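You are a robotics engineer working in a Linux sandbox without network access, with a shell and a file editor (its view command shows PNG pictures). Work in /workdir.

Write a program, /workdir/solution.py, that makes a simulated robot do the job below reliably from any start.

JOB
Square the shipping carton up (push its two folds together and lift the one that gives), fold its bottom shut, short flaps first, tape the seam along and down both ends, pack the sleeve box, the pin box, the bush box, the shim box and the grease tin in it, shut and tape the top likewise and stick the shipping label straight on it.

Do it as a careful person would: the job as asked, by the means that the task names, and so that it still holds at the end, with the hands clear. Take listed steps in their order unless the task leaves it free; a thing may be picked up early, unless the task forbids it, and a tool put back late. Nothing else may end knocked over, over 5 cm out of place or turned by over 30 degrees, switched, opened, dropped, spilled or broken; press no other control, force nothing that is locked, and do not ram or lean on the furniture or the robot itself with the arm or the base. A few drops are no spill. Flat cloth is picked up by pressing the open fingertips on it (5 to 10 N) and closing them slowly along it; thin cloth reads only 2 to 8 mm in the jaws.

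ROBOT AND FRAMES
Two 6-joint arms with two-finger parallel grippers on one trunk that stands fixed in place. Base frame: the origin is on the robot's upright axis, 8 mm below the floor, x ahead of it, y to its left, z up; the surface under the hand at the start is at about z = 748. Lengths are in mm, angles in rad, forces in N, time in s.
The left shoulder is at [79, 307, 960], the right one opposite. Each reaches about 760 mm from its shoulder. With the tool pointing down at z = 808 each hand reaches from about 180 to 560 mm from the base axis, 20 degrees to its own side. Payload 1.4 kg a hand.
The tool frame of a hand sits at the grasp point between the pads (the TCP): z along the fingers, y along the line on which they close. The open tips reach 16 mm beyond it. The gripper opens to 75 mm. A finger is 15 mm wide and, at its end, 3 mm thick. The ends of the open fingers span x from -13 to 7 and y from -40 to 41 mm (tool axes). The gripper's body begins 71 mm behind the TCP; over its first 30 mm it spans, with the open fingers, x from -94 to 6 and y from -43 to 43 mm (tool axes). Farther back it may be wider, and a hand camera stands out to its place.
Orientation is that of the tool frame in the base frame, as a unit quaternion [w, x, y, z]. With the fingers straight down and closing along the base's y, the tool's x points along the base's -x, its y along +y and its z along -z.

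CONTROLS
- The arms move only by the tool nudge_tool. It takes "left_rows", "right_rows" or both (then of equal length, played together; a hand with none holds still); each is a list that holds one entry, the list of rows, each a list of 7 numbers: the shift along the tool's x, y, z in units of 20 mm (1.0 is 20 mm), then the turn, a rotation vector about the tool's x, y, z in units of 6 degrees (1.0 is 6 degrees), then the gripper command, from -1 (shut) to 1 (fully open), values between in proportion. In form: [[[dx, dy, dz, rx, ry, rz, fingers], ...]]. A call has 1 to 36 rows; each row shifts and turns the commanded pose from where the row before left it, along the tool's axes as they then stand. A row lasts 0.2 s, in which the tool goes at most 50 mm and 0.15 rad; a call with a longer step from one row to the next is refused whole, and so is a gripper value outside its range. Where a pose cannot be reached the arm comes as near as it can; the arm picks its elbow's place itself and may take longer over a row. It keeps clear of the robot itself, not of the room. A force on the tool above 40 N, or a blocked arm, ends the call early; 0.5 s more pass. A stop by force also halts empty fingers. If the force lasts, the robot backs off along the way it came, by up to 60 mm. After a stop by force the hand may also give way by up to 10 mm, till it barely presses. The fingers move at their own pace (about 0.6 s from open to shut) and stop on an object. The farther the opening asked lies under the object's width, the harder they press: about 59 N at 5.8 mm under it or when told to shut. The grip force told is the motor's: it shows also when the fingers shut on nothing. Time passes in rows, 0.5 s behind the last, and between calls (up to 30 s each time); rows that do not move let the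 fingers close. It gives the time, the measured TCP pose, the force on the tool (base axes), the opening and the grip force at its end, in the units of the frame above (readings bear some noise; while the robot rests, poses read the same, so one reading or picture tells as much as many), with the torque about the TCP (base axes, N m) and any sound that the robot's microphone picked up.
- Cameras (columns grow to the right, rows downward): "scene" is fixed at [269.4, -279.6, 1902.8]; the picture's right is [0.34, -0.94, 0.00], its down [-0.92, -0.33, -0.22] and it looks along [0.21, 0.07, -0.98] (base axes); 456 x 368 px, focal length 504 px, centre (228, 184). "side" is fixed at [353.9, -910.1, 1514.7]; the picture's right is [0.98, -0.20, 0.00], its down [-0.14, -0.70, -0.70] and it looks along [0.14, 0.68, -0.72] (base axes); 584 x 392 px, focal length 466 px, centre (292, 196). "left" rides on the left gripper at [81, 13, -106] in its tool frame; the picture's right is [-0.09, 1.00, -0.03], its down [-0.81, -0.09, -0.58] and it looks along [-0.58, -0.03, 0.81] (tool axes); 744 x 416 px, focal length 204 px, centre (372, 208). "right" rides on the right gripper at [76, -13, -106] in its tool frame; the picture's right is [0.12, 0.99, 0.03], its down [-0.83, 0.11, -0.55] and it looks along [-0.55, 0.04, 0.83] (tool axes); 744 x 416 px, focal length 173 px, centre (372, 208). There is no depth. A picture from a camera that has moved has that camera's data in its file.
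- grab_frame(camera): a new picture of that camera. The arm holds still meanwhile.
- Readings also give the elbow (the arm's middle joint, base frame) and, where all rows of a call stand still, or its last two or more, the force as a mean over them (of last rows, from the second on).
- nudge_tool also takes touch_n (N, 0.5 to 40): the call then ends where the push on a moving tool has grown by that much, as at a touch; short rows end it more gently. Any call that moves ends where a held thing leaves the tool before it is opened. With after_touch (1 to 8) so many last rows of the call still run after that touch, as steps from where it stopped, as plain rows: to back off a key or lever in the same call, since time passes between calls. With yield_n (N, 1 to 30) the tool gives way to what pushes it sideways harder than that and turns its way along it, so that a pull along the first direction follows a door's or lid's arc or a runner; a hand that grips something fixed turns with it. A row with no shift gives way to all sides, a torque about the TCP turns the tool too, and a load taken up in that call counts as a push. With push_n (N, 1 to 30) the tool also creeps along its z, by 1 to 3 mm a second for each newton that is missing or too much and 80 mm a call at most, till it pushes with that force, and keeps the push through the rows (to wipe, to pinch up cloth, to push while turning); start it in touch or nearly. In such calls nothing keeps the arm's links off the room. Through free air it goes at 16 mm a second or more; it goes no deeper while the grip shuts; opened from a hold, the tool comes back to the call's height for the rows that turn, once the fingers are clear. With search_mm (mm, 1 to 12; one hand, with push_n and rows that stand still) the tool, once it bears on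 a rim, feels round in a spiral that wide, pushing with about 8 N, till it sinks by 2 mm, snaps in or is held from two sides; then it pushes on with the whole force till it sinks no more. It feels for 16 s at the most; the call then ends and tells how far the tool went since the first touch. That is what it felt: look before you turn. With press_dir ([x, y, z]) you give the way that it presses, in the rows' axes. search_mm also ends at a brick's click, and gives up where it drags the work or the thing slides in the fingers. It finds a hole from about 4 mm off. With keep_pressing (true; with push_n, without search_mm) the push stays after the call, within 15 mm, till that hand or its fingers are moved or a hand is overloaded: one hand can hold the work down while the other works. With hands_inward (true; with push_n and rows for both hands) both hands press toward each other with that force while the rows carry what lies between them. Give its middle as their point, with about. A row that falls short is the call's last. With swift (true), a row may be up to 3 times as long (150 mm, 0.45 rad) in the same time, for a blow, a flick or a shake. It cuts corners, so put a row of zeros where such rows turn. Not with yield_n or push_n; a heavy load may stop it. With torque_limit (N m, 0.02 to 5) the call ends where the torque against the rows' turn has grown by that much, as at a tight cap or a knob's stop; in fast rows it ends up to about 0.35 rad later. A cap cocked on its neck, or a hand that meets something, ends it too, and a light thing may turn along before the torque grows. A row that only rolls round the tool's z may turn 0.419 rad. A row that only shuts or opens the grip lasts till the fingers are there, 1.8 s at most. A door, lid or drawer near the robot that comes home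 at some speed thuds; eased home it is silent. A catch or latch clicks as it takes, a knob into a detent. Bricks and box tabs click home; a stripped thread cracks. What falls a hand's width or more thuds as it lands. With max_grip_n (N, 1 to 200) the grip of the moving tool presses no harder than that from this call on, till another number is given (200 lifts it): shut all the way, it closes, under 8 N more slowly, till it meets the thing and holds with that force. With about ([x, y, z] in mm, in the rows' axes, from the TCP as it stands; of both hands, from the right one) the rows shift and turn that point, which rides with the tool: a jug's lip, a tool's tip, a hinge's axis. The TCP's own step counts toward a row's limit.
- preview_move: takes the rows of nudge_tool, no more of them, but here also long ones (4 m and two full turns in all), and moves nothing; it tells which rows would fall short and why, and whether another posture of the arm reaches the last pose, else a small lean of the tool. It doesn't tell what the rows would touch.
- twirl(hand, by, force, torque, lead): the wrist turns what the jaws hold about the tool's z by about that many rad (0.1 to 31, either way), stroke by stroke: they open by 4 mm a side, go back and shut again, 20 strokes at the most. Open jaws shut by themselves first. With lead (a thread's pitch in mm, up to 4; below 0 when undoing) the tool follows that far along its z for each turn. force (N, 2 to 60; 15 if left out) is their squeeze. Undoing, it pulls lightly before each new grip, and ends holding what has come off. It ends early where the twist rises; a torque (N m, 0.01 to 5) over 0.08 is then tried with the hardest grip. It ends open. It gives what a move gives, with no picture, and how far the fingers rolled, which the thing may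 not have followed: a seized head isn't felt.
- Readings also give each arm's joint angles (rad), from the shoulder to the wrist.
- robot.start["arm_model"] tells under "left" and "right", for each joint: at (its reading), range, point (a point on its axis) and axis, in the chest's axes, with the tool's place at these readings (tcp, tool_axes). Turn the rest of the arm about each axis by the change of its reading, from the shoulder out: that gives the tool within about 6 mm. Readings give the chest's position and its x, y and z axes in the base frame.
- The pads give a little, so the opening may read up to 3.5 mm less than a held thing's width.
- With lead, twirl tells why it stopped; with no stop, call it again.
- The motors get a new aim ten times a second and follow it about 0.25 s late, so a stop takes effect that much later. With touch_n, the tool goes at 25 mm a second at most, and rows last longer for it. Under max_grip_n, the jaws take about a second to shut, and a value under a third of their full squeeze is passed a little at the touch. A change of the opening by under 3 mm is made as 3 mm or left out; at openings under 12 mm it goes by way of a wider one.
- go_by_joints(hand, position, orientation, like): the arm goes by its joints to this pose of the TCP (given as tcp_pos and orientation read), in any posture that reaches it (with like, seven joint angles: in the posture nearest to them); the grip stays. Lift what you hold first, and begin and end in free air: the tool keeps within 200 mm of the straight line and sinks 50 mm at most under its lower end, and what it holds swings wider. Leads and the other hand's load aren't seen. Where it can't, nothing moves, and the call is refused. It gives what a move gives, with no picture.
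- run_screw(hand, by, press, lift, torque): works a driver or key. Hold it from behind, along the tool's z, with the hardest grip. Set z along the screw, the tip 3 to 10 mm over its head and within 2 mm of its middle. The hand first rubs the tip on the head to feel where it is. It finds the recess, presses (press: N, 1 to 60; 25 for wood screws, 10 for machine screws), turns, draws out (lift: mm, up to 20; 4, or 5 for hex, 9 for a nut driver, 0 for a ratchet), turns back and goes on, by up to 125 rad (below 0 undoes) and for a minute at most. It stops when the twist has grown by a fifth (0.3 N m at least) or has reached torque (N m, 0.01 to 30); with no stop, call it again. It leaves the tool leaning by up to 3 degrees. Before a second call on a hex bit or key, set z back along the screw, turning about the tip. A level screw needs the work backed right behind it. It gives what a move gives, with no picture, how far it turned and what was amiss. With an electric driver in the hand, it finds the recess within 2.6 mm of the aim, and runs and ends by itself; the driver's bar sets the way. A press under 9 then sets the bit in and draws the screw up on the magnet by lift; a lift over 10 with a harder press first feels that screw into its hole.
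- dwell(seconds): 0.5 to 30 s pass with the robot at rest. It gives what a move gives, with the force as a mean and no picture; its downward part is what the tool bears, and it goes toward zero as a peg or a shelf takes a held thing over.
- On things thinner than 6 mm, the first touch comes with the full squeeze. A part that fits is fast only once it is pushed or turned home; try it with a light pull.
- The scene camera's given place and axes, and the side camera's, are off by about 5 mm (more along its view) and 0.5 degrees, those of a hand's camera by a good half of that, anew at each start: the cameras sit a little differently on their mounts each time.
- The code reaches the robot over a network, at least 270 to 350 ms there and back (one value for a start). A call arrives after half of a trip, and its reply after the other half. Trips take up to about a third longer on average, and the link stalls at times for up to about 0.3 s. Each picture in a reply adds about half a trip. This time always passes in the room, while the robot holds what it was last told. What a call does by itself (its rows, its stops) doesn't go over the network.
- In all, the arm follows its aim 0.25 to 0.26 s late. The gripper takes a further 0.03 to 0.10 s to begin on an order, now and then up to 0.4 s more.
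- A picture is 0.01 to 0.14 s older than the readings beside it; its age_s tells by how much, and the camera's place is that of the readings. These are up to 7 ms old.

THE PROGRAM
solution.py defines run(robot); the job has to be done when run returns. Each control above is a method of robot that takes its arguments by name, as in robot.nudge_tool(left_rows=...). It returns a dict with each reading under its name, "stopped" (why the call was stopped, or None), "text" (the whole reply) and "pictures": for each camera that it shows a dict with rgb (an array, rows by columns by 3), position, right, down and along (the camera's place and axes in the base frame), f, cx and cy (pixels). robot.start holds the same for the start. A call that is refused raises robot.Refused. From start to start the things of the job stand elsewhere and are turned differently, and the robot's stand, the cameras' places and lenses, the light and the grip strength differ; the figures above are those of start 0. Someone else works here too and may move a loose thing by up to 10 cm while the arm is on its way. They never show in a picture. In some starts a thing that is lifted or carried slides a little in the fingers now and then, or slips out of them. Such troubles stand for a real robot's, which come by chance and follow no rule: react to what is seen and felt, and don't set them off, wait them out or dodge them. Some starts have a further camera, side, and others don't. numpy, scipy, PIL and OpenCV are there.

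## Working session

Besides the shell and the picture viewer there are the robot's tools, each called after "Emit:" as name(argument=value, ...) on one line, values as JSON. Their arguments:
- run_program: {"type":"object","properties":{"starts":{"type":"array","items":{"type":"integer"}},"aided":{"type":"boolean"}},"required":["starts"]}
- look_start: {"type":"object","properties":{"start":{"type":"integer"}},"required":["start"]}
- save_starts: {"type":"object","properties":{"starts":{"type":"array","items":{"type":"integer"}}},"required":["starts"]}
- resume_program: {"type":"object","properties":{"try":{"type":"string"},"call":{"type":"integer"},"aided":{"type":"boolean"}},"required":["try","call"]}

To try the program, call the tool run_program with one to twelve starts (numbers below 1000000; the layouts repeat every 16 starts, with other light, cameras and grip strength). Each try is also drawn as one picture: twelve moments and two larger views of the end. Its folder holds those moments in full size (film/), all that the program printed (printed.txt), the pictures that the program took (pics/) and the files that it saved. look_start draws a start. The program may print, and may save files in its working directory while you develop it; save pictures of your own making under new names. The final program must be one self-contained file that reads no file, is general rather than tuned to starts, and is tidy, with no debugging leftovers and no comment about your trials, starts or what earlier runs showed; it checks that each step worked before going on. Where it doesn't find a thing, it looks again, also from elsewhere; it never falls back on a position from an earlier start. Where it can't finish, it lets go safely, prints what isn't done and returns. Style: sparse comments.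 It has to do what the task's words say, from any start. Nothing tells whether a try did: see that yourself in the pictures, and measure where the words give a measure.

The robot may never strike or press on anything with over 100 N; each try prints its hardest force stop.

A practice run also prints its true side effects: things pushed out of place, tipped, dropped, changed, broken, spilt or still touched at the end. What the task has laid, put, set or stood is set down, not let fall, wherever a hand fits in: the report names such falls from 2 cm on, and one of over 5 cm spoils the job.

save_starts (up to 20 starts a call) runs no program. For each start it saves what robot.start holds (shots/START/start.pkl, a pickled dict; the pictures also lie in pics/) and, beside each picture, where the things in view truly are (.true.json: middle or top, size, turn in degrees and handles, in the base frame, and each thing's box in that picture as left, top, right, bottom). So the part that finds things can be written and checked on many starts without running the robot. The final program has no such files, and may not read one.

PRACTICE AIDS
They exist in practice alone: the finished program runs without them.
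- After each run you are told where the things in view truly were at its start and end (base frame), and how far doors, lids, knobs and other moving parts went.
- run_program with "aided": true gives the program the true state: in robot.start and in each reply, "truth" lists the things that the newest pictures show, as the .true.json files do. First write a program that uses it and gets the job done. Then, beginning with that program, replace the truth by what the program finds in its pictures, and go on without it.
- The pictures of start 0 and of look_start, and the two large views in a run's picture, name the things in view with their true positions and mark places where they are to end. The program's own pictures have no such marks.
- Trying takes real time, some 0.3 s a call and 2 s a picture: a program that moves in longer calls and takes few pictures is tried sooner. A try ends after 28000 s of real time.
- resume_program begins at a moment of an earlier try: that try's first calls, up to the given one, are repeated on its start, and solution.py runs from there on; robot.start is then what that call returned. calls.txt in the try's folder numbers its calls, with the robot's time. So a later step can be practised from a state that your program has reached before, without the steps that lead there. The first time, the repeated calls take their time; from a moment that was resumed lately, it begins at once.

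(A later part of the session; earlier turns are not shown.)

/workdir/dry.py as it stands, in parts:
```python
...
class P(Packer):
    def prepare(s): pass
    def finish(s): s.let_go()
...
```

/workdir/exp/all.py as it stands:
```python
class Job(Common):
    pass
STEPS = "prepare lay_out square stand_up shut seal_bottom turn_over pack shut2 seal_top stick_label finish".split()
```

```bash
cd /workdir && cat tools/stubs.py; sed -n 597,760p src/job.py
```

```text
        carton.flaps = flaps

    @persistent
    def take_gun(self, gun):
        self.fetch(gun, lambda heading: WORK, (180, 180), self.reserved)
        self.right.idle = True

    @persistent
    def stick(self, label):
        """Lays the label along the front flap, free end first, and presses it on."""
        left, right, carton = self.left, self.right, self.carton
        blocks = carton.bodies()
        goal, u = carton.p + 50 * EZ - 34 * carton.R[:, 2], carton.seam

        def grasp(along, tilt, lean, roll):
            return hand(along, tilt, lean, math.copysign(90, roll))

        def pinch(back, up, opening, *style):
            return tip_at(label.p - (42 + back) * label.R[:, 1] + (75 + up) * EZ, grasp(label.R[:, 1], *style), opening)

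        def lay(angle, opening, back, _, *style):
            point = goal + (57 - back - 101 * math.cos(angle * DEG)) * u + 101 * math.sin(angle * DEG) * EZ
            return tip_at(point, grasp(u, 62, *style), opening)

        def dab(along, up, heading, tilt, roll):
            return tip_at(goal + along * u + up * EZ, hand(level(heading), tilt, 0, roll))

        def plan(*style):
            yield 1 - abs(style[1]) / 60
            for back, up in ((35, 0), (0, 0), (20, 100)):
                yield blocks, {"left": pinch(back, up, 30, *style[:3])}
            yield blocks, {"left": shifted(lay(50, 0, 0, *style[:3]), 45 * EZ)}
            for along in (45, 0):
                yield blocks, {"right": dab(along, 2, *style[3:]), "left": lay(4, 0, 0, *style[:3])}

        def press(along):
            self.go(right, at(push=NO_PUSH), at(right.aim[0] + 12 * EZ), dab(along, 12, *style[3:]),
                    dab(along, 0, *style[3:]), at(push=-8 * EZ), speed=40, rest=3)

        style = self.arrange(plan, (60, -36, -1, 0, 0, -90), (90, 36, 1.1, 120, 35, 90), "stick the label on")
        self.travel(left, *pinch(30, 70, 30, *style[:3]))
        self.confirm(left, label)
        self.go(left, pinch(35, 0, 30, *style[:3]), rest=1)
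        self.settle(left)
        self.go(left, pinch(0, 0, 30, *style[:3]), speed=40, rest=1)
        self.settle(left)
        self.grip(left, 0)
        self.go(left, *[pinch(back, up, 0, *style[:3]) for back, up in ((0, 15), (5, 35), (15, 70), (20, 110))],
                speed=40, rest=1)
        bare = evidence([self.view("left")], label.top(), DARK, PALE | TABLE).mean()
        note("  bare", round(bare, 2), left.gap)
        if bare < 0:
            raise Missed("the label has not come off the feeder")
        left.carried = placed(np.c_[np.linspace((0, 20, -12), (0, 85, -45), 3), np.full(3, 38)], TIP,
                              left.aim[1].T @ label.R)
        self.travel(left, *shifted(lay(50, 0, 0, *style[:3]), 45 * EZ))
        left.unload()
        self.settle(left)
        snap("left", tag="label")
        self.go(left, *[lay(a, 0, 0, *style[:3]) for a in (50, 40, 30, 20, 10, 4)], speed=35, rest=1)
        self.settle(left)
        self.travel(right, *dab(45, 25, *style[3:]))
        self.settle(right)
        for along in (45, 22, 0):
            press(along)
        self.go(left, lay(7, 10, 0, *style[:3]), rest=3)
        self.go(left, lay(7, 10, 40, *style[:3]), speed=30, rest=1)
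        self.withdraw(left)
        for along in (-22, -45):
            press(along)
        self.go(right, at(push=NO_PUSH), dab(-45, 60, *style[3:]))
        right.idle = True
        stuck = label.moved(goal, frame(EZ, carton.ahead))
        stuck.looks = [label.looks[0] + 25 * EZ]
        seen = stuck.track(self.look_at(goal, 260))
        note("label", round(seen, 2), (stuck.p - goal) @ stuck.R, round(stuck.R[:, 0] @ u / DEG, 1))
        if seen < 0.3 or abs(stuck.R[:, 0] @ u) > 8 * DEG:
            raise Failure("the label does not lie straight on the carton")

    def stick_label(self):
        self.stick(self.label)

    def lay_out(self):
        """Decides where the carton is to be folded and taped, and clears that part of the table."""
        self.home = copy.copy(self.gun)
        far = max(0, 77 - self.bench.inland(vec(400, -170, 0)))
        self.spot = vec(420 + far, far - 185, 6 - far / 8)
        self.tape_spot = vec(452 + far / 2, min(-215, self.label.p[1] - 205), 40)
        ghost = Carton(self.carton.p, self.carton.R, 90)
        ghost.flaps[0] = 90 * DEG
        self.reserved = [block(vec(0, -440, self.rig.table), 800 * EX, 560 * EY, 100 * EZ)]
        self.clear(cubes(ghost.placed(*self.spot, self.rig.table, 270).solid() + (0, 0, 0, 55)), self.gun)

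    def stand_up(self, turned=0):
        spot = self.spot + (0, 0, turned)
        for _ in attempts(lambda: not self.carton.lying, "the carton does not stand up"):
            self.tip_up(*spot)
        self.shift(*spot, 35)

    def turn_for_tape(self):
        self.shift(*self.tape_spot)

    @persistent
    def seal(self, gun, put_away):
        carton = self.carton
        if self.right.load:
            self.set_aside(gun)
        self.watch()
        with contextlib.suppress(NoRoom):
            self.turn_for_tape()
        self.take_gun(gun)
        ajar = copy.deepcopy(carton)
        self.tape()
        put_away(gun)
        self.watch(ajar, flaps=0.1)
        if carton.flaps[carton.upper, ::2].min() < 65 * DEG:
            raise Missed("the tape does not hold")

    def seal_bottom(self):
        self.seal(self.gun, self.set_aside)

    def seal_top(self):
        self.seal(self.gun, self.return_gun)

    def turn_over(self):
        carton, spot = self.carton, vec(max(440, self.spot[0]), -200, 8)
        spot += self.site(carton.placed(*spot, self.rig.table), Packer.lay_over, (-25, -110, -10), (40, 50, 12))
        self.spot += self.site(carton.placed(*self.spot, self.rig.table, 180), Packer.turn_for_tape,
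                               (-25, -55, -6), (25, 10, 6), 0.25)
        for _ in attempts(lambda: carton.upper, "the carton does not turn over"):
            self.shift(*spot)
            self.lay_over()
            if carton.lying:
                self.stand_up(12)

    def return_gun(self, gun):
        home = self.home
        try:
            for _ in attempts(lambda: not self.right.load and np.abs(gun.solid() - home.solid()).max() < 40,
                              "it slips"):
                self.put_back(gun, home)
                self.locate(gun)
        except Failure as trouble:
            print(f"The tape gun is not back in its place: {trouble}.")
            if self.right.load:
                self.set_aside(gun)
```

```bash
cd /workdir && sed -i 's/^    def prepare(s): pass/    def prepare(s): pass\n    def locate(s,t): pass/' dry.py && ./build.py exp/all.py && rm -rf /tmp/src_130 && cp -r src /tmp/src_130
```

```text
(no output)
```

Emit:
run_program(starts=[272,284,278,279,281,282,286,287,289,290,291,292], aided=true)

```text
start 272: the program ran to its end; ended at 1987 s after 905 calls; force stops 0; side effects: none; picture: runs/130_start272/film.png
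truly, at the start (base frame, mm): shipping carton middle [536.0, -312.0, 749.0], turned -112.0 degrees; sleeve box middle [539.0, -131.0, 762.0], turned 173.0 degrees; shipping carton inside top [496.0, -296.0, 826.0], turned -112.0 degrees; pin box middle [407.0, 14.0, 762.0], turned -2.0 degrees; bush box middle [411.0, 147.0, 764.0], turned 132.0 degrees; shim box middle [615.0, 108.0, 761.0], turned -66.0 degrees; grease tin middle [473.0, -54.0, 762.0], turned -70.0 degrees; shipping label middle [618.0, -21.0, 823.0], turned -89.0 degrees; shipping carton front bottom flap middle [455.0, -280.0, 749.0], turned to 0.0 degrees (shut 90.0, open 0.0); shipping carton left bottom flap middle [472.0, -249.0, 756.0], turned to 0.0 degrees (shut 90.0, open 0.0); shipping carton back bottom flap middle [400.0, -419.0, 758.0], turned to 0.0 degrees (shut 90.0, open 0.0); shipping carton right bottom flap middle [391.0, -453.0, 752.0], turned to -0.0 degrees (shut 90.0, open 0.0); shipping carton left wall middle [549.0, -279.0, 756.0], turned to 2.0 degrees (shut 90.0, open 0.0); shipping carton back wall middle [480.0, -451.0, 758.0], turned to 178.0 degrees (shut 90.0, open 0.0); shipping carton left top flap middle [625.0, -310.0, 756.0], turned to 0.0 degrees (shut 90.0, open 0.0); shipping carton front top flap middle [616.0, -344.0, 749.0], turned to 0.0 degrees (shut 90.0, open 0.0)
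truly, at the end (base frame, mm): shipping carton middle [502.0, -177.0, 797.0], turned -52.0 degrees; sleeve box middle [413.0, -187.0, 769.0], turned -51.0 degrees; shipping carton inside top [442.0, -224.0, 755.0], turned -52.0 degrees; pin box middle [472.0, -262.0, 769.0], turned 129.0 degrees; bush box middle [396.0, -174.0, 799.0], turned -51.0 degrees; shim box middle [481.0, -280.0, 796.0], turned 129.0 degrees; grease tin middle [437.0, -226.0, 797.0], turned 84.0 degrees; shipping label middle [472.0, -206.0, 848.0], turned -140.0 degrees; shipping carton back top flap middle [411.0, -247.0, 846.0], turned to 90.2 degrees (shut 90.0, open 0.0); shipping carton back wall middle [381.0, -271.0, 797.0], turned to 89.4 degrees (shut 90.0, open 0.0); shipping carton right top flap middle [487.0, -281.0, 842.0], turned to 90.0 degrees (shut 90.0, open 0.0); shipping carton left top flap middle [396.0, -166.0, 842.0], turned to 90.0 degrees (shut 90.0, open 0.0); shipping carton back bottom flap middle [411.0, -247.0, 749.0], turned to 90.0 degrees (shut 90.0, open 0.0); shipping carton front top flap middle [472.0, -201.0, 845.0], turned to 90.3 degrees (shut 90.0, open 0.0); shipping carton left wall middle [372.0, -136.0, 797.0], turned to 90.6 degrees (shut 90.0, open 0.0); shipping carton left bottom flap middle [396.0, -166.0, 753.0], turned to 89.7 degrees (shut 90.0, open 0.0)
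truly, parts that move: shipping carton front bottom flap turns from 90 (shut) to 0 (open) degrees: 0 at the start, 0 to 90.4 on the way, 90 at the end; shipping carton left bottom flap turns from 90 (shut) to 0 (open) degrees: 0 at the start, 0 to 152.8 on the way, 89.7 at the end; shipping carton back bottom flap turns from 90 (shut) to 0 (open) degrees: 0 at the start, -1.5 to 90.4 on the way, 90 at the end; shipping carton right bottom flap turns from 90 (shut) to 0 (open) degrees: -0 at the start, -0 to 152.5 on the way, 89.7 at the end; shipping carton left wall turns from 90 (shut) to 0 (open) degrees: 2 at the start, 2 to 135 on the way, 90.6 at the end; shipping carton back wall turns from 90 (shut) to 0 (open) degrees: 178 at the start, 45 to 178 on the way, 89.4 at the end; shipping carton left top flap turns from 90 (shut) to 0 (open) degrees: 0 at the start, -1 to 109.6 on the way, 90 at the end; shipping carton front top flap turns from 90 (shut) to 0 (open) degrees: 0 at the start, -0.2 to 90.3 on the way, 90.3 at the end

start 284: the program ran to its end; ended at 2121 s after 968 calls; force stops 0; side effects: none; picture: runs/130_start284/film.png
truly, at the start (base frame, mm): shipping carton middle [515.0, -272.0, 741.0], turned -108.0 degrees; sleeve box middle [403.0, -51.0, 754.0], turned -31.0 degrees; shipping carton inside top [475.0, -259.0, 818.0], turned -108.0 degrees; pin box middle [361.0, 77.0, 754.0], turned 43.0 degrees; bush box middle [452.0, 43.0, 757.0], turned -81.0 degrees; shim box middle [524.0, 59.0, 753.0], turned 9.0 degrees; grease tin middle [633.0, -161.0, 754.0], turned 27.0 degrees; shipping label middle [605.0, -46.0, 815.0], turned -94.0 degrees; shipping carton back bottom flap middle [386.0, -388.0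, 750.0], turned to 0.0 degrees (shut 90.0, open 0.0); shipping carton front bottom flap middle [433.0, -245.0, 741.0], turned to 0.0 degrees (shut 90.0, open 0.0); shipping carton left bottom flap middle [447.0, -213.0, 748.0], turned to 0.0 degrees (shut 90.0, open 0.0); shipping carton right bottom flap middle [379.0, -422.0, 744.0], turned to -0.0 degrees (shut 90.0, open 0.0); shipping carton back wall middle [468.0, -414.0, 750.0], turned to 178.0 degrees (shut 90.0, open 0.0); shipping carton left wall middle [526.0, -239.0, 748.0], turned to 2.0 degrees (shut 90.0, open 0.0); shipping carton right wall middle [457.0, -448.0, 744.0], turned to 2.0 degrees (shut 90.0, open 0.0); shipping carton back top flap middle [550.0, -441.0, 750.0], turned to 0.0 degrees (shut 90.0, open 0.0)
truly, at the end (base frame, mm): shipping carton middle [519.0, -204.0, 789.0], turned -50.0 degrees; sleeve box middle [439.0, -207.0, 761.0], turned 124.0 degrees; shipping carton inside top [460.0, -253.0, 747.0], turned -50.0 degrees; pin box middle [495.0, -296.0, 762.0], turned -51.0 degrees; bush box middle [417.0, -204.0, 793.0], turned 128.0 degrees; shim box middle [504.0, -304.0, 790.0], turned -52.0 degrees; grease tin middle [455.0, -254.0, 791.0], turned -54.0 degrees; shipping label middle [490.0, -235.0, 840.0], turned -140.0 degrees; shipping carton back top flap middle [432.0, -280.0, 838.0], turned to 90.2 degrees (shut 90.0, open 0.0); shipping carton back wall middle [403.0, -304.0, 789.0], turned to 90.7 degrees (shut 90.0, open 0.0); shipping carton right top flap middle [508.0, -311.0, 834.0], turned to 90.0 degrees (shut 90.0, open 0.0); shipping carton left top flap middle [414.0, -198.0, 834.0], turned to 90.0 degrees (shut 90.0, open 0.0); shipping carton front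 top flap middle [490.0, -228.0, 837.0], turned to 90.3 degrees (shut 90.0, open 0.0); shipping carton back bottom flap middle [432.0, -280.0, 741.0], turned to 90.0 degrees (shut 90.0, open 0.0); shipping carton right wall middle [533.0, -340.0, 789.0], turned to 89.3 degrees (shut 90.0, open 0.0); shipping carton left wall middle [389.0, -169.0, 789.0], turned to 89.3 degrees (shut 90.0, open 0.0)
truly, parts that move: shipping carton back bottom flap turns from 90 (shut) to 0 (open) degrees: 0 at the start, -1.9 to 90.3 on the way, 90 at the end; shipping carton front bottom flap turns from 90 (shut) to 0 (open) degrees: 0 at the start, 0 to 90.3 on the way, 90 at the end; shipping carton left bottom flap turns from 90 (shut) to 0 (open) degrees: 0 at the start, -0.1 to 147.5 on the way, 89.7 at the end; shipping carton right bottom flap turns from 90 (shut) to 0 (open) degrees: -0 at the start, -0 to 149 on the way, 89.7 at the end; shipping carton back wall turns from 90 (shut) to 0 (open) degrees: 178 at the start, 45 to 178 on the way, 90.7 at the end; shipping carton left wall turns from 90 (shut) to 0 (open) degrees: 2 at the start, 2 to 92.3 on the way, 89.3 at the end; shipping carton right wall turns from 90 (shut) to 0 (open) degrees: 2 at the start, 2 to 135 on the way, 89.3 at the end; shipping carton back top flap turns from 90 (shut) to 0 (open) degrees: 0 at the start, 0 to 90.3 on the way, 90.2 at the end

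start 278: the program ran to its end; ended at 1732 s after 778 calls; force stops 0; side effects: none; picture: runs/130_start278/film.png
truly, at the start (base frame, mm): shipping carton middle [510.0, -92.0, 750.0], turned -80.0 degrees; sleeve box middle [406.0, 142.0, 762.0], turned -83.0 degrees; shipping carton inside top [469.0, -99.0, 826.0], turned -80.0 degrees; pin box middle [507.0, 183.0, 762.0], turned 64.0 degrees; bush box middle [390.0, 277.0, 764.0], turned 160.0 degrees; shim box middle [563.0, 117.0, 761.0], turned 174.0 degrees; grease tin middle [547.0, 291.0, 763.0], turned 33.0 degrees; shipping label middle [667.0, 138.0, 823.0], turned -92.0 degrees; shipping carton left bottom flap middle [423.0, -72.0, 756.0], turned to 0.0 degrees (shut 90.0, open 0.0); shipping carton front bottom flap middle [426.0, -107.0, 750.0], turned to 0.0 degrees (shut 90.0, open 0.0); shipping carton back bottom flap middle [453.0, -255.0, 759.0], turned to 0.0 degrees (shut 90.0, open 0.0); shipping carton left wall middle [504.0, -57.0, 756.0], turned to 2.0 degrees (shut 90.0, open 0.0); shipping carton right bottom flap middle [463.0, -289.0, 752.0], turned to -0.0 degrees (shut 90.0, open 0.0); shipping carton back wall middle [538.0, -239.0, 759.0], turned to 178.0 degrees (shut 90.0, open 0.0); shipping carton right wall middle [544.0, -274.0, 752.0], turned to 2.0 degrees (shut 90.0, open 0.0); shipping carton left top flap middle [585.0, -42.0, 756.0], turned to 0.0 degrees (shut 90.0, open 0.0)
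truly, at the end (base frame, mm): shipping carton middle [523.0, -163.0, 798.0], turned -50.0 degrees; shipping carton inside top [464.0, -212.0, 756.0], turned -50.0 degrees; pin box middle [494.0, -254.0, 769.0], turned -49.0 degrees; bush box middle [415.0, -163.0, 800.0], turned 130.0 degrees; shim box middle [503.0, -267.0, 797.0], turned -50.0 degrees; grease tin middle [457.0, -214.0, 799.0], turned 172.0 degrees; shipping label middle [494.0, -186.0, 848.0], turned -140.0 degrees; shipping carton back top flap middle [434.0, -236.0, 846.0], turned to 90.1 degrees (shut 90.0, open 0.0); shipping carton back wall middle [405.0, -261.0, 798.0], turned to 90.1 degrees (shut 90.0, open 0.0); shipping carton right top flap middle [511.0, -268.0, 842.0], turned to 90.0 degrees (shut 90.0, open 0.0); shipping carton left top flap middle [417.0, -155.0, 842.0], turned to 90.0 degrees (shut 90.0, open 0.0); shipping carton right wall middle [536.0, -298.0, 798.0], turned to 89.9 degrees (shut 90.0, open 0.0); shipping carton back bottom flap middle [434.0, -236.0, 750.0], turned to 90.0 degrees (shut 90.0, open 0.0); shipping carton front top flap middle [494.0, -187.0, 846.0], turned to 90.3 degrees (shut 90.0, open 0.0); red tape gun middle [539.0, -492.0, 777.0], turned -20.0 degrees; shipping carton right bottom flap middle [511.0, -268.0, 753.0], turned to 89.7 degrees (shut 90.0, open 0.0)
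truly, parts that move: shipping carton left bottom flap turns from 90 (shut) to 0 (open) degrees: 0 at the start, -0.1 to 152.5 on the way, 89.7 at the end; shipping carton front bottom flap turns from 90 (shut) to 0 (open) degrees: 0 at the start, -2.1 to 90.5 on the way, 90 at the end; shipping carton back bottom flap turns from 90 (shut) to 0 (open) degrees: 0 at the start, -2.2 to 90.5 on the way, 90 at the end; shipping carton left wall turns from 90 (shut) to 0 (open) degrees: 2 at the start, 2 to 120.4 on the way, 89.9 at the end; shipping carton right bottom flap turns from 90 (shut) to 0 (open) degrees: -0 at the start, -0 to 151.2 on the way, 89.7 at the end; shipping carton back wall turns from 90 (shut) to 0 (open) degrees: 178 at the start, 45 to 178 on the way, 90.1 at the end; shipping carton right wall turns from 90 (shut) to 0 (open) degrees: 2 at the start, 2 to 135 on the way, 89.9 at the end; shipping carton left top flap turns from 90 (shut) to 0 (open) degrees: 0 at the start, -0.9 to 109 on the way, 90 at the end

start 279: the program ran to its end; ended at 1718 s after 781 calls; force stops 0; side effects: none; picture: runs/130_start279/film.png
truly, at the start (base frame, mm): shipping carton middle [420.0, -171.0, 732.0], turned -89.0 degrees; sleeve box middle [406.0, 61.0, 744.0], turned -161.0 degrees; shipping carton inside top [378.0, -172.0, 809.0], turned -89.0 degrees; pin box middle [397.0, 159.0, 744.0], turned -80.0 degrees; bush box middle [484.0, 234.0, 746.0], turned 162.0 degrees; shim box middle [304.0, 177.0, 743.0], turned -47.0 degrees; grease tin middle [305.0, 94.0, 746.0], turned 114.0 degrees; shipping label middle [575.0, 121.0, 806.0], turned -85.0 degrees; shipping carton left bottom flap middle [337.0, -137.0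, 739.0], turned to 0.0 degrees (shut 90.0, open 0.0); shipping carton front bottom flap middle [333.0, -173.0, 732.0], turned to 0.0 degrees (shut 90.0, open 0.0); shipping carton left wall middle [419.0, -136.0, 739.0], turned to 2.0 degrees (shut 90.0, open 0.0); shipping carton left top flap middle [502.0, -135.0, 739.0], turned to 0.0 degrees (shut 90.0, open 0.0); shipping carton front top flap middle [506.0, -170.0, 732.0], turned to 0.0 degrees (shut 90.0, open 0.0); shipping carton back bottom flap middle [335.0, -322.0, 741.0], turned to 0.0 degrees (shut 90.0, open 0.0); shipping carton back wall middle [422.0, -321.0, 741.0], turned to 178.0 degrees (shut 90.0, open 0.0); shipping carton right wall middle [422.0, -357.0, 735.0], turned to 2.0 degrees (shut 90.0, open 0.0)
truly, at the end (base frame, mm): shipping carton middle [499.0, -160.0, 780.0], turned -51.0 degrees; sleeve box middle [410.0, -176.0, 751.0], turned -52.0 degrees; shipping carton inside top [439.0, -209.0, 738.0], turned -51.0 degrees; pin box middle [471.0, -247.0, 751.0], turned -51.0 degrees; bush box middle [396.0, -159.0, 780.0], turned -51.0 degrees; shim box middle [480.0, -263.0, 777.0], turned 129.0 degrees; grease tin middle [439.0, -212.0, 780.0], turned -116.0 degrees; shipping label middle [469.0, -187.0, 831.0], turned -140.0 degrees; shipping carton back top flap middle [411.0, -235.0, 828.0], turned to 90.1 degrees (shut 90.0, open 0.0); shipping carton back wall middle [381.0, -259.0, 780.0], turned to 91.1 degrees (shut 90.0, open 0.0); shipping carton right top flap middle [486.0, -267.0, 825.0], turned to 90.0 degrees (shut 90.0, open 0.0); red tape gun middle [429.0, -536.0, 759.0], turned -36.0 degrees; shipping carton left top flap middle [394.0, -152.0, 825.0],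 turned to 90.0 degrees (shut 90.0, open 0.0); shipping carton right wall middle [511.0, -296.0, 780.0], turned to 88.9 degrees (shut 90.0, open 0.0); shipping carton back bottom flap middle [411.0, -235.0, 732.0], turned to 90.0 degrees (shut 90.0, open 0.0); shipping carton front top flap middle [469.0, -184.0, 828.0], turned to 90.3 degrees (shut 90.0, open 0.0)
truly, parts that move: shipping carton left bottom flap turns from 90 (shut) to 0 (open) degrees: 0 at the start, 0 to 153.3 on the way, 89.7 at the end; shipping carton front bottom flap turns from 90 (shut) to 0 (open) degrees: 0 at the start, 0 to 90.4 on the way, 90 at the end; shipping carton left wall turns from 90 (shut) to 0 (open) degrees: 2 at the start, 2 to 92.4 on the way, 88.9 at the end; shipping carton left top flap turns from 90 (shut) to 0 (open) degrees: 0 at the start, -1 to 102.5 on the way, 90 at the end; shipping carton front top flap turns from 90 (shut) to 0 (open) degrees: 0 at the start, -0.7 to 90.3 on the way, 90.3 at the end; shipping carton back bottom flap turns from 90 (shut) to 0 (open) degrees: 0 at the start, -1.8 to 90.4 on the way, 90 at the end; shipping carton back wall turns from 90 (shut) to 0 (open) degrees: 178 at the start, 45 to 178 on the way, 91.1 at the end; shipping carton right wall turns from 90 (shut) to 0 (open) degrees: 2 at the start, 2 to 135 on the way, 88.9 at the end

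start 281: the program ran to its end; ended at 957 s after 420 calls; force stops 0; side effects: none; picture: runs/130_start281/film.png
truly, at the start (base frame, mm): shipping carton middle [510.0, -198.0, 742.0], turned -76.0 degrees; sleeve box middle [391.0, 7.0, 754.0], turned 149.0 degrees; shipping carton inside top [470.0, -209.0, 819.0], turned -76.0 degrees; pin box middle [339.0, 101.0, 754.0], turned -10.0 degrees; bush box middle [364.0, 198.0, 756.0], turned 12.0 degrees; shim box middle [470.0, 105.0, 753.0], turned -93.0 degrees; grease tin middle [489.0, -14.0, 756.0], turned -78.0 degrees; shipping label middle [579.0, 40.0, 816.0], turned -74.0 degrees; shipping carton left bottom flap middle [422.0, -184.0, 749.0], turned to 0.0 degrees (shut 90.0, open 0.0); shipping carton front bottom flap middle [427.0, -219.0, 742.0], turned to 0.0 degrees (shut 90.0, open 0.0); shipping carton left wall middle [502.0, -164.0, 749.0], turned to 2.0 degrees (shut 90.0, open 0.0); shipping carton back bottom flap middle [463.0, -365.0, 751.0], turned to 0.0 degrees (shut 90.0, open 0.0); shipping carton right bottom flap middle [475.0, -398.0, 745.0], turned to -0.0 degrees (shut 90.0, open 0.0); shipping carton back wall middle [547.0, -344.0, 751.0], turned to 178.0 degrees (shut 90.0, open 0.0); shipping carton left top flap middle [582.0, -144.0, 749.0], turned to 0.0 degrees (shut 90.0, open 0.0); shipping carton front top flap middle [594.0, -177.0, 742.0], turned to 0.0 degrees (shut 90.0, open 0.0)
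truly, at the end (base frame, mm): shipping carton middle [490.0, -140.0, 790.0], turned -63.0 degrees; sleeve box middle [327.0, 267.0, 754.0], turned -168.0 degrees; shipping carton inside top [422.0, -175.0, 748.0], turned -63.0 degrees; pin box middle [339.0, 101.0, 754.0], turned -10.0 degrees; bush box middle [364.0, 198.0, 756.0], turned 12.0 degrees; shim box middle [470.0, 105.0, 753.0], turned -93.0 degrees; grease tin middle [479.0, 188.0, 756.0], turned -83.0 degrees; shipping label middle [579.0, 41.0, 816.0], turned -75.0 degrees; shipping carton left top flap middle [373.0, -79.0, 873.0], turned to 6.1 degrees (shut 90.0, open 0.0); shipping carton back top flap middle [353.0, -209.0, 877.0], turned to 1.0 degrees (shut 90.0, open 0.0); shipping carton front top flap middle [490.0, -140.0, 877.0], turned to -0.1 degrees (shut 90.0, open 0.0); shipping carton right top flap middle [472.0, -275.0, 873.0], turned to 0.0 degrees (shut 90.0, open 0.0); shipping carton left wall middle [371.0, -75.0, 790.0], turned to 90.2 degrees (shut 90.0, open 0.0); shipping carton back wall middle [352.0, -209.0, 790.0], turned to 89.8 degrees (shut 90.0, open 0.0); shipping carton left bottom flap middle [388.0, -109.0, 746.0], turned to 89.9 degrees (shut 90.0, open 0.0); shipping carton right wall middle [472.0, -275.0, 790.0], turned to 90.2 degrees (shut 90.0, open 0.0)
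truly, parts that move: shipping carton left bottom flap turns from 90 (shut) to 0 (open) degrees: 0 at the start, -0.1 to 145.4 on the way, 89.9 at the end; shipping carton front bottom flap turns from 90 (shut) to 0 (open) degrees: 0 at the start, 0 to 90.2 on the way, 90.1 at the end; shipping carton left wall turns from 90 (shut) to 0 (open) degrees: 2 at the start, 2 to 135 on the way, 90.2 at the end; shipping carton back bottom flap turns from 90 (shut) to 0 (open) degrees: 0 at the start, -2.4 to 90.3 on the way, 90.2 at the end; shipping carton right bottom flap turns from 90 (shut) to 0 (open) degrees: -0 at the start, -3.1 to 151 on the way, 89.9 at the end; shipping carton back wall turns from 90 (shut) to 0 (open) degrees: 178 at the start, 45 to 178 on the way, 89.8 at the end; shipping carton left top flap turns from 90 (shut) to 0 (open) degrees: 0 at the start, 0 to 6.2 on the way, 6.1 at the end; shipping carton front top flap turns from 90 (shut) to 0 (open) degrees: 0 at the start, -0.1 to 2.7 on the way, -0.1 at the end

start 282: the program ran to its end; ended at 1838 s after 825 calls; force stops 0; side effects: none; picture: runs/130_start282/film.png
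truly, at the start (base frame, mm): shipping carton middle [459.0, -211.0, 747.0], turned -78.0 degrees; sleeve box middle [384.0, 128.0, 759.0], turned -108.0 degrees; shipping carton inside top [418.0, -220.0, 823.0], turned -78.0 degrees; pin box middle [414.0, 221.0, 759.0], turned -4.0 degrees; bush box middle [375.0, -12.0, 761.0], turned 80.0 degrees; shim box middle [562.0, 192.0, 758.0], turned -158.0 degrees; grease tin middle [514.0, -18.0, 761.0], turned -13.0 degrees; shipping label middle [599.0, 51.0, 820.0], turned -91.0 degrees; shipping carton left bottom flap middle [371.0, -194.0, 753.0], turned to 0.0 degrees (shut 90.0, open 0.0); shipping carton front bottom flap middle [375.0, -229.0, 747.0], turned to 0.0 degrees (shut 90.0, open 0.0); shipping carton left wall middle [452.0, -176.0, 753.0], turned to 2.0 degrees (shut 90.0, open 0.0); shipping carton left top flap middle [533.0, -159.0, 753.0], turned to 0.0 degrees (shut 90.0, open 0.0); shipping carton back bottom flap middle [407.0, -375.0, 756.0], turned to 0.0 degrees (shut 90.0, open 0.0); shipping carton front top flap middle [544.0, -192.0, 747.0], turned to 0.0 degrees (shut 90.0, open 0.0); shipping carton back wall middle [491.0, -357.0, 756.0], turned to 178.0 degrees (shut 90.0, open 0.0); shipping carton right bottom flap middle [418.0, -409.0, 749.0], turned to -0.0 degrees (shut 90.0, open 0.0)
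truly, at the end (base frame, mm): sleeve box middle [415.0, -173.0, 766.0], turned -48.0 degrees; shipping carton inside top [448.0, -206.0, 753.0], turned -49.0 degrees; bush box middle [404.0, -157.0, 797.0], turned -48.0 degrees; shim box middle [491.0, -258.0, 794.0], turned -48.0 degrees; grease tin middle [448.0, -209.0, 796.0], turned 122.0 degrees; shipping label middle [477.0, -182.0, 845.0], turned -138.0 degrees; shipping carton back top flap middle [418.0, -230.0, 843.0], turned to 90.1 degrees (shut 90.0, open 0.0); shipping carton back wall middle [389.0, -255.0, 795.0], turned to 89.4 degrees (shut 90.0, open 0.0); shipping carton right top flap middle [496.0, -260.0, 839.0], turned to 90.0 degrees (shut 90.0, open 0.0); red tape gun middle [460.0, -582.0, 774.0], turned 49.0 degrees; shipping carton left top flap middle [399.0, -150.0, 839.0], turned to 90.0 degrees (shut 90.0, open 0.0); shipping carton right wall middle [521.0, -289.0, 795.0], turned to 90.6 degrees (shut 90.0, open 0.0); shipping carton back bottom flap middle [418.0, -230.0, 747.0], turned to 90.0 degrees (shut 90.0, open 0.0); shipping carton front top flap middle [477.0, -180.0, 843.0], turned to 90.3 degrees (shut 90.0, open 0.0); shipping carton right bottom flap middle [496.0, -260.0, 750.0], turned to 89.7 degrees (shut 90.0, open 0.0); shipping carton left wall middle [374.0, -121.0, 795.0], turned to 90.6 degrees (shut 90.0, open 0.0)
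truly, parts that move: shipping carton left bottom flap turns from 90 (shut) to 0 (open) degrees: 0 at the start, 0 to 153.4 on the way, 89.7 at the end; shipping carton front bottom flap turns from 90 (shut) to 0 (open) degrees: 0 at the start, 0 to 90.4 on the way, 90 at the end; shipping carton left wall turns from 90 (shut) to 0 (open) degrees: 2 at the start, 2 to 131.3 on the way, 90.6 at the end; shipping carton left top flap turns from 90 (shut) to 0 (open) degrees: 0 at the start, -1.6 to 106.6 on the way, 90 at the end; shipping carton back bottom flap turns from 90 (shut) to 0 (open) degrees: 0 at the start, -1.3 to 90.4 on the way, 90 at the end; shipping carton front top flap turns from 90 (shut) to 0 (open) degrees: 0 at the start, -0.5 to 90.3 on the way, 90.3 at the end; shipping carton back wall turns from 90 (shut) to 0 (open) degrees: 178 at the start, 45 to 178 on the way, 89.4 at the end; shipping carton right bottom flap turns from 90 (shut) to 0 (open) degrees: -0 at the start, -0 to 149.9 on the way, 89.7 at the end

start 286: the program ran to its end; ended at 1774 s after 826 calls; force stops 0; side effects: none; picture: runs/130_start286/film.png
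truly, at the start (base frame, mm): sleeve box middle [386.0, 37.0, 746.0], turned 12.0 degrees; shipping carton inside top [521.0, -104.0, 809.0], turned -139.0 degrees; pin box middle [517.0, 218.0, 746.0], turned 42.0 degrees; bush box middle [377.0, -60.0, 748.0], turned -61.0 degrees; shim box middle [374.0, 175.0, 745.0], turned 177.0 degrees; grease tin middle [551.0, 60.0, 745.0], turned -4.0 degrees; shipping label middle [691.0, 65.0, 806.0], turned -80.0 degrees; shipping carton back bottom flap middle [379.0, -169.0, 742.0], turned to 0.0 degrees (shut 90.0, open 0.0); shipping carton back wall middle [436.0, -234.0, 742.0], turned to 178.0 degrees (shut 90.0, open 0.0); shipping carton front bottom flap middle [492.0, -70.0, 733.0], turned to 0.0 degrees (shut 90.0, open 0.0); shipping carton left bottom flap middle [521.0, -50.0, 739.0], turned to 0.0 degrees (shut 90.0, open 0.0); shipping carton back top flap middle [492.0, -299.0, 742.0], turned to 0.0 degrees (shut 90.0, open 0.0); shipping carton left wall middle [575.0, -112.0, 739.0], turned to 2.0 degrees (shut 90.0, open 0.0); shipping carton front top flap middle [606.0, -201.0, 733.0], turned to 0.0 degrees (shut 90.0, open 0.0); shipping carton left top flap middle [630.0, -175.0, 739.0], turned to 0.0 degrees (shut 90.0, open 0.0)
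truly, at the end (base frame, mm): shipping carton middle [502.0, -166.0, 781.0], turned -51.0 degrees; sleeve box middle [407.0, -175.0, 753.0], turned 130.0 degrees; shipping carton inside top [443.0, -214.0, 739.0], turned -51.0 degrees; pin box middle [475.0, -259.0, 753.0], turned -50.0 degrees; bush box middle [399.0, -168.0, 785.0], turned -51.0 degrees; shim box middle [477.0, -268.0, 782.0], turned -51.0 degrees; grease tin middle [442.0, -221.0, 782.0], turned 119.0 degrees; shipping label middle [471.0, -191.0, 832.0], turned -141.0 degrees; shipping carton back top flap middle [411.0, -237.0, 829.0], turned to 90.2 degrees (shut 90.0, open 0.0); shipping carton back wall middle [382.0, -262.0, 781.0], turned to 89.4 degrees (shut 90.0, open 0.0); shipping carton right top flap middle [489.0, -270.0, 825.0], turned to 90.0 degrees (shut 90.0, open 0.0); shipping carton left top flap middle [395.0, -157.0, 825.0], turned to 90.0 degrees (shut 90.0, open 0.0); shipping carton back bottom flap middle [411.0, -237.0, 733.0], turned to 90.0 degrees (shut 90.0, open 0.0); shipping carton front top flap middle [472.0, -190.0, 829.0], turned to 90.3 degrees (shut 90.0, open 0.0); red tape gun middle [502.0, -557.0, 760.0], turned 49.0 degrees; shipping carton left wall middle [371.0, -127.0, 781.0], turned to 90.6 degrees (shut 90.0, open 0.0)
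truly, parts that move: shipping carton back bottom flap turns from 90 (shut) to 0 (open) degrees: 0 at the start, -1 to 90.4 on the way, 90 at the end; shipping carton back wall turns from 90 (shut) to 0 (open) degrees: 178 at the start, 45 to 178 on the way, 89.4 at the end; shipping carton front bottom flap turns from 90 (shut) to 0 (open) degrees: 0 at the start, 0 to 90.4 on the way, 90 at the end; shipping carton left bottom flap turns from 90 (shut) to 0 (open) degrees: 0 at the start, 0 to 149.7 on the way, 89.7 at the end; shipping carton back top flap turns from 90 (shut) to 0 (open) degrees: 0 at the start, 0 to 90.3 on the way, 90.2 at the end; shipping carton left wall turns from 90 (shut) to 0 (open) degrees: 2 at the start, 2 to 92.9 on the way, 90.6 at the end; shipping carton front top flap turns from 90 (shut) to 0 (open) degrees: 0 at the start, 0 to 90.3 on the way, 90.3 at the end; shipping carton left top flap turns from 90 (shut) to 0 (open) degrees: 0 at the start, -0.6 to 106.1 on the way, 90 at the end

start 287: the program ran to its end; ended at 1783 s after 817 calls; force stops 0; side effects: none; picture: runs/130_start287/film.png
truly, at the start (base frame, mm): shipping carton middle [508.0, -172.0, 739.0], turned -105.0 degrees; sleeve box middle [316.0, -39.0, 753.0], turned -126.0 degrees; shipping carton inside top [467.0, -161.0, 816.0], turned -105.0 degrees; pin box middle [378.0, 89.0, 753.0], turned 8.0 degrees; bush box middle [392.0, 238.0, 755.0], turned -2.0 degrees; shim box middle [538.0, 181.0, 751.0], turned -29.0 degrees; grease tin middle [413.0, 13.0, 753.0], turned 114.0 degrees; shipping label middle [561.0, 33.0, 813.0], turned -92.0 degrees; shipping carton front bottom flap middle [425.0, -150.0, 739.0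], turned to 0.0 degrees (shut 90.0, open 0.0); shipping carton left bottom flap middle [437.0, -117.0, 746.0], turned to 0.0 degrees (shut 90.0, open 0.0); shipping carton back bottom flap middle [386.0, -295.0, 748.0], turned to 0.0 degrees (shut 90.0, open 0.0); shipping carton left wall middle [517.0, -138.0, 746.0], turned to 2.0 degrees (shut 90.0, open 0.0); shipping carton right bottom flap middle [381.0, -330.0, 742.0], turned to -0.0 degrees (shut 90.0, open 0.0); shipping carton back wall middle [470.0, -317.0, 748.0], turned to 178.0 degrees (shut 90.0, open 0.0); shipping carton right wall middle [461.0, -351.0, 742.0], turned to 2.0 degrees (shut 90.0, open 0.0); shipping carton left top flap middle [597.0, -159.0, 746.0], turned to 0.0 degrees (shut 90.0, open 0.0)
truly, at the end (base frame, mm): shipping carton middle [504.0, -167.0, 787.0], turned -51.0 degrees; sleeve box middle [413.0, -174.0, 760.0], turned 131.0 degrees; shipping carton inside top [445.0, -215.0, 745.0], turned -51.0 degrees; pin box middle [481.0, -254.0, 760.0], turned -49.0 degrees; bush box middle [401.0, -164.0, 792.0], turned 131.0 degrees; grease tin middle [443.0, -213.0, 790.0], turned -179.0 degrees; shipping label middle [475.0, -191.0, 838.0], turned -140.0 degrees; shipping carton back top flap middle [415.0, -239.0, 835.0], turned to 90.1 degrees (shut 90.0, open 0.0); shipping carton back wall middle [385.0, -264.0, 787.0], turned to 89.9 degrees (shut 90.0, open 0.0); shipping carton right top flap middle [491.0, -272.0, 832.0], turned to 90.0 degrees (shut 90.0, open 0.0); shipping carton left top flap middle [398.0, -158.0, 832.0], turned to 90.0 degrees (shut 90.0, open 0.0); shipping carton right wall middle [515.0, -302.0, 787.0], turned to 90.1 degrees (shut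 90.0, open 0.0); shipping carton back bottom flap middle [415.0, -240.0, 739.0], turned to 90.0 degrees (shut 90.0, open 0.0); shipping carton front top flap middle [475.0, -191.0, 835.0], turned to 90.3 degrees (shut 90.0, open 0.0); shipping carton right bottom flap middle [491.0, -272.0, 743.0], turned to 89.7 degrees (shut 90.0, open 0.0); shipping carton left wall middle [374.0, -129.0, 787.0], turned to 90.1 degrees (shut 90.0, open 0.0)
truly, parts that move: shipping carton front bottom flap turns from 90 (shut) to 0 (open) degrees: 0 at the start, 0 to 90.4 on the way, 90 at the end; shipping carton left bottom flap turns from 90 (shut) to 0 (open) degrees: 0 at the start, 0 to 150 on the way, 89.7 at the end; shipping carton back bottom flap turns from 90 (shut) to 0 (open) degrees: 0 at the start, -1 to 90.4 on the way, 90 at the end; shipping carton left wall turns from 90 (shut) to 0 (open) degrees: 2 at the start, 2 to 92.4 on the way, 90.1 at the end; shipping carton right bottom flap turns from 90 (shut) to 0 (open) degrees: -0 at the start, -2.2 to 151.2 on the way, 89.7 at the end; shipping carton back wall turns from 90 (shut) to 0 (open) degrees: 178 at the start, 45 to 178 on the way, 89.9 at the end; shipping carton right wall turns from 90 (shut) to 0 (open) degrees: 2 at the start, 2 to 135 on the way, 90.1 at the end; shipping carton left top flap turns from 90 (shut) to 0 (open) degrees: 0 at the start, -1.4 to 106 on the way, 90 at the end

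start 289: the program ran to its end; ended at 1781 s after 783 calls; force stops 0; side effects: none; picture: runs/130_start289/film.png
truly, at the start (base frame, mm): shipping carton middle [389.0, -195.0, 737.0], turned -102.0 degrees; sleeve box middle [451.0, 171.0, 749.0], turned -138.0 degrees; shipping carton inside top [348.0, -187.0, 814.0], turned -102.0 degrees; pin box middle [298.0, 66.0, 749.0], turned 98.0 degrees; bush box middle [386.0, -1.0, 751.0], turned -170.0 degrees; shim box middle [313.0, 209.0, 748.0], turned -15.0 degrees; grease tin middle [382.0, 96.0, 751.0], turned 0.0 degrees; shipping label middle [517.0, 45.0, 810.0], turned -87.0 degrees; shipping carton left bottom flap middle [315.0, -144.0, 744.0], turned to 0.0 degrees (shut 90.0, open 0.0); shipping carton front bottom flap middle [304.0, -178.0, 737.0], turned to 0.0 degrees (shut 90.0, open 0.0); shipping carton left wall middle [396.0, -161.0, 744.0], turned to 2.0 degrees (shut 90.0, open 0.0); shipping carton back bottom flap middle [274.0, -325.0, 746.0], turned to 0.0 degrees (shut 90.0, open 0.0); shipping carton left top flap middle [477.0, -178.0, 744.0], turned to 0.0 degrees (shut 90.0, open 0.0); shipping carton front top flap middle [473.0, -213.0, 737.0], turned to 0.0 degrees (shut 90.0, open 0.0); shipping carton back wall middle [359.0, -342.0, 746.0], turned to 178.0 degrees (shut 90.0, open 0.0); shipping carton right bottom flap middle [271.0, -360.0, 740.0], turned to -0.0 degrees (shut 90.0, open 0.0)
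truly, at the end (base frame, mm): shipping carton middle [517.0, -154.0, 785.0], turned -50.0 degrees; sleeve box middle [428.0, -168.0, 756.0], turned 131.0 degrees; shipping carton inside top [458.0, -203.0, 743.0], turned -50.0 degrees; pin box middle [495.0, -245.0, 757.0], turned -49.0 degrees; bush box middle [414.0, -150.0, 787.0], turned 130.0 degrees; shim box middle [500.0, -253.0, 784.0], turned -50.0 degrees; grease tin middle [457.0, -206.0, 786.0], turned -29.0 degrees; shipping label middle [485.0, -182.0, 836.0], turned -140.0 degrees; shipping carton back top flap middle [430.0, -229.0, 833.0], turned to 90.1 degrees (shut 90.0, open 0.0); shipping carton back wall middle [401.0, -254.0, 785.0], turned to 90.9 degrees (shut 90.0, open 0.0); red tape gun middle [390.0, -569.0, 764.0], turned 24.0 degrees; shipping carton right top flap middle [506.0, -261.0, 829.0], turned to 90.0 degrees (shut 90.0, open 0.0); shipping carton left top flap middle [412.0, -147.0, 829.0], turned to 90.0 degrees (shut 90.0, open 0.0); shipping carton right wall middle [530.0, -290.0, 785.0], turned to 89.1 degrees (shut 90.0, open 0.0); shipping carton back bottom flap middle [430.0, -229.0, 737.0], turned to 90.0 degrees (shut 90.0, open 0.0); shipping carton front top flap middle [488.0, -178.0, 833.0], turned to 90.3 degrees (shut 90.0, open 0.0)
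truly, parts that move: shipping carton left bottom flap turns from 90 (shut) to 0 (open) degrees: 0 at the start, 0 to 154.6 on the way, 89.7 at the end; shipping carton front bottom flap turns from 90 (shut) to 0 (open) degrees: 0 at the start, 0 to 90.4 on the way, 90 at the end; shipping carton left wall turns from 90 (shut) to 0 (open) degrees: 2 at the start, 2 to 121 on the way, 89.1 at the end; shipping carton back bottom flap turns from 90 (shut) to 0 (open) degrees: 0 at the start, -0.9 to 90.4 on the way, 90 at the end; shipping carton left top flap turns from 90 (shut) to 0 (open) degrees: 0 at the start, -1.5 to 106.4 on the way, 90 at the end; shipping carton front top flap turns from 90 (shut) to 0 (open) degrees: 0 at the start, 0 to 90.3 on the way, 90.3 at the end; shipping carton back wall turns from 90 (shut) to 0 (open) degrees: 178 at the start, 45 to 178 on the way, 90.9 at the end; shipping carton right bottom flap turns from 90 (shut) to 0 (open) degrees: -0 at the start, -3.3 to 148.1 on the way, 89.7 at the end

start 290: the program ran to its end; ended at 759 s after 322 calls; force stops 0; side effects: none; picture: runs/130_start290/film.png
truly, at the start (base frame, mm): shipping carton middle [452.0, -118.0, 738.0], turned -111.0 degrees; sleeve box middle [364.0, 115.0, 750.0], turned -141.0 degrees; shipping carton inside top [413.0, -103.0, 815.0], turned -111.0 degrees; pin box middle [502.0, 46.0, 750.0], turned 117.0 degrees; bush box middle [391.0, 256.0, 752.0], turned -5.0 degrees; shim box middle [544.0, 218.0, 749.0], turned 162.0 degrees; grease tin middle [460.0, 213.0, 752.0], turned -175.0 degrees; shipping label middle [599.0, 92.0, 811.0], turned -94.0 degrees; shipping carton front bottom flap middle [372.0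, -87.0, 738.0], turned to 0.0 degrees (shut 90.0, open 0.0); shipping carton left bottom flap middle [388.0, -55.0, 744.0], turned to 0.0 degrees (shut 90.0, open 0.0); shipping carton back bottom flap middle [317.0, -226.0, 747.0], turned to 0.0 degrees (shut 90.0, open 0.0); shipping carton left wall middle [465.0, -85.0, 744.0], turned to 2.0 degrees (shut 90.0, open 0.0); shipping carton right bottom flap middle [308.0, -260.0, 740.0], turned to -0.0 degrees (shut 90.0, open 0.0); shipping carton back wall middle [397.0, -258.0, 747.0], turned to 178.0 degrees (shut 90.0, open 0.0); shipping carton right wall middle [384.0, -291.0, 740.0], turned to 2.0 degrees (shut 90.0, open 0.0); shipping carton left top flap middle [542.0, -115.0, 744.0], turned to 0.0 degrees (shut 90.0, open 0.0)
truly, at the end (base frame, mm): shipping carton middle [503.0, -165.0, 786.0], turned -72.0 degrees; sleeve box middle [364.0, 115.0, 750.0], turned -141.0 degrees; shipping carton inside top [430.0, -189.0, 744.0], turned -72.0 degrees; pin box middle [483.0, 309.0, 750.0], turned 123.0 degrees; bush box middle [391.0, 256.0, 752.0], turned -5.0 degrees; shim box middle [544.0, 218.0, 749.0], turned 162.0 degrees; grease tin middle [460.0, 213.0, 752.0], turned -175.0 degrees; shipping label middle [599.0, 92.0, 811.0], turned -94.0 degrees; shipping carton left top flap middle [394.0, -83.0, 868.0], turned to 1.3 degrees (shut 90.0, open 0.0); shipping carton back top flap middle [357.0, -210.0, 872.0], turned to 1.3 degrees (shut 90.0, open 0.0); shipping carton right top flap middle [464.0, -294.0, 868.0], turned to -0.0 degrees (shut 90.0, open 0.0); shipping carton front top flap middle [502.0, -165.0, 872.0], turned to 0.7 degrees (shut 90.0, open 0.0); shipping carton left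 wall middle [394.0, -82.0, 786.0], turned to 91.1 degrees (shut 90.0, open 0.0); shipping carton back wall middle [356.0, -211.0, 786.0], turned to 88.9 degrees (shut 90.0, open 0.0); shipping carton left bottom flap middle [405.0, -118.0, 742.0], turned to 90.0 degrees (shut 90.0, open 0.0); shipping carton right wall middle [464.0, -294.0, 786.0], turned to 91.1 degrees (shut 90.0, open 0.0)
truly, parts that move: shipping carton front bottom flap turns from 90 (shut) to 0 (open) degrees: 0 at the start, 0 to 90.4 on the way, 90.2 at the end; shipping carton left bottom flap turns from 90 (shut) to 0 (open) degrees: 0 at the start, 0 to 152.6 on the way, 90 at the end; shipping carton back bottom flap turns from 90 (shut) to 0 (open) degrees: 0 at the start, -1.9 to 90.4 on the way, 90.3 at the end; shipping carton left wall turns from 90 (shut) to 0 (open) degrees: 2 at the start, 2 to 92.4 on the way, 91.1 at the end; shipping carton right bottom flap turns from 90 (shut) to 0 (open) degrees: -0 at the start, -0 to 147.3 on the way, 90 at the end; shipping carton back wall turns from 90 (shut) to 0 (open) degrees: 178 at the start, 45 to 178 on the way, 88.9 at the end; shipping carton right wall turns from 90 (shut) to 0 (open) degrees: 2 at the start, 2 to 135 on the way, 91.1 at the end; shipping carton left top flap turns from 90 (shut) to 0 (open) degrees: 0 at the start, 0 to 1.3 on the way, 1.3 at the end

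start 291: the program ran to its end; ended at 1778 s after 799 calls; force stops 0; side effects: none; picture: runs/130_start291/film.png
truly, at the start (base frame, mm): shipping carton middle [473.0, -289.0, 747.0], turned -96.0 degrees; sleeve box middle [374.0, -108.0, 758.0], turned 51.0 degrees; shipping carton inside top [432.0, -285.0, 824.0], turned -96.0 degrees; pin box middle [400.0, 45.0, 758.0], turned 171.0 degrees; bush box middle [559.0, 116.0, 760.0], turned -34.0 degrees; shim box middle [371.0, 155.0, 757.0], turned -122.0 degrees; grease tin middle [493.0, 13.0, 760.0], turned -44.0 degrees; shipping label middle [621.0, -55.0, 820.0], turned -68.0 degrees; shipping carton left bottom flap middle [395.0, -246.0, 753.0], turned to 0.0 degrees (shut 90.0, open 0.0); shipping carton front bottom flap middle [388.0, -280.0, 747.0], turned to 0.0 degrees (shut 90.0, open 0.0); shipping carton left wall middle [477.0, -254.0, 753.0], turned to 2.0 degrees (shut 90.0, open 0.0); shipping carton back bottom flap middle [373.0, -429.0, 756.0], turned to 0.0 degrees (shut 90.0, open 0.0); shipping carton left top flap middle [559.0, -262.0, 753.0], turned to 0.0 degrees (shut 90.0, open 0.0); shipping carton front top flap middle [559.0, -297.0, 747.0], turned to 0.0 degrees (shut 90.0, open 0.0); shipping carton back wall middle [459.0, -438.0, 756.0], turned to 178.0 degrees (shut 90.0, open 0.0); shipping carton right wall middle [455.0, -473.0, 750.0], turned to 2.0 degrees (shut 90.0, open 0.0)
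truly, at the end (base frame, mm): shipping carton middle [525.0, -210.0, 795.0], turned -48.0 degrees; sleeve box middle [442.0, -231.0, 765.0], turned -48.0 degrees; shipping carton inside top [468.0, -261.0, 753.0], turned -48.0 degrees; pin box middle [506.0, -293.0, 765.0], turned 131.0 degrees; bush box middle [424.0, -211.0, 793.0], turned -49.0 degrees; shim box middle [510.0, -310.0, 791.0], turned 132.0 degrees; grease tin middle [466.0, -265.0, 793.0], turned 29.0 degrees; shipping label middle [491.0, -243.0, 845.0], turned -138.0 degrees; shipping carton back top flap middle [439.0, -287.0, 843.0], turned to 90.1 degrees (shut 90.0, open 0.0); shipping carton back wall middle [411.0, -313.0, 795.0], turned to 90.2 degrees (shut 90.0, open 0.0); shipping carton right top flap middle [517.0, -316.0, 839.0], turned to 89.9 degrees (shut 90.0, open 0.0); shipping carton left top flap middle [419.0, -207.0, 839.0], turned to 89.9 degrees (shut 90.0, open 0.0); shipping carton front top flap middle [496.0, -235.0, 843.0], turned to 90.2 degrees (shut 90.0, open 0.0); shipping carton back bottom flap middle [439.0, -287.0, 747.0], turned to 90.0 degrees (shut 90.0, open 0.0); shipping carton right wall middle [542.0, -345.0, 795.0], turned to 89.8 degrees (shut 90.0, open 0.0); shipping carton left wall middle [393.0, -178.0, 795.0], turned to 89.8 degrees (shut 90.0, open 0.0)
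truly, parts that move: shipping carton left bottom flap turns from 90 (shut) to 0 (open) degrees: 0 at the start, -1 to 154.2 on the way, 89.7 at the end; shipping carton front bottom flap turns from 90 (shut) to 0 (open) degrees: 0 at the start, -1.9 to 90.5 on the way, 90 at the end; shipping carton left wall turns from 90 (shut) to 0 (open) degrees: 2 at the start, 2 to 117.6 on the way, 89.8 at the end; shipping carton back bottom flap turns from 90 (shut) to 0 (open) degrees: 0 at the start, -2.3 to 90.5 on the way, 90 at the end; shipping carton left top flap turns from 90 (shut) to 0 (open) degrees: 0 at the start, -1.4 to 108.2 on the way, 89.9 at the end; shipping carton front top flap turns from 90 (shut) to 0 (open) degrees: 0 at the start, -1 to 90.3 on the way, 90.2 at the end; shipping carton back wall turns from 90 (shut) to 0 (open) degrees: 178 at the start, 45 to 178 on the way, 90.2 at the end; shipping carton right wall turns from 90 (shut) to 0 (open) degrees: 2 at the start, 2 to 135 on the way, 89.8 at the end

start 292: the program ran to its end; ended at 1863 s after 869 calls; force stops 0; side effects: none; picture: runs/130_start292/film.png
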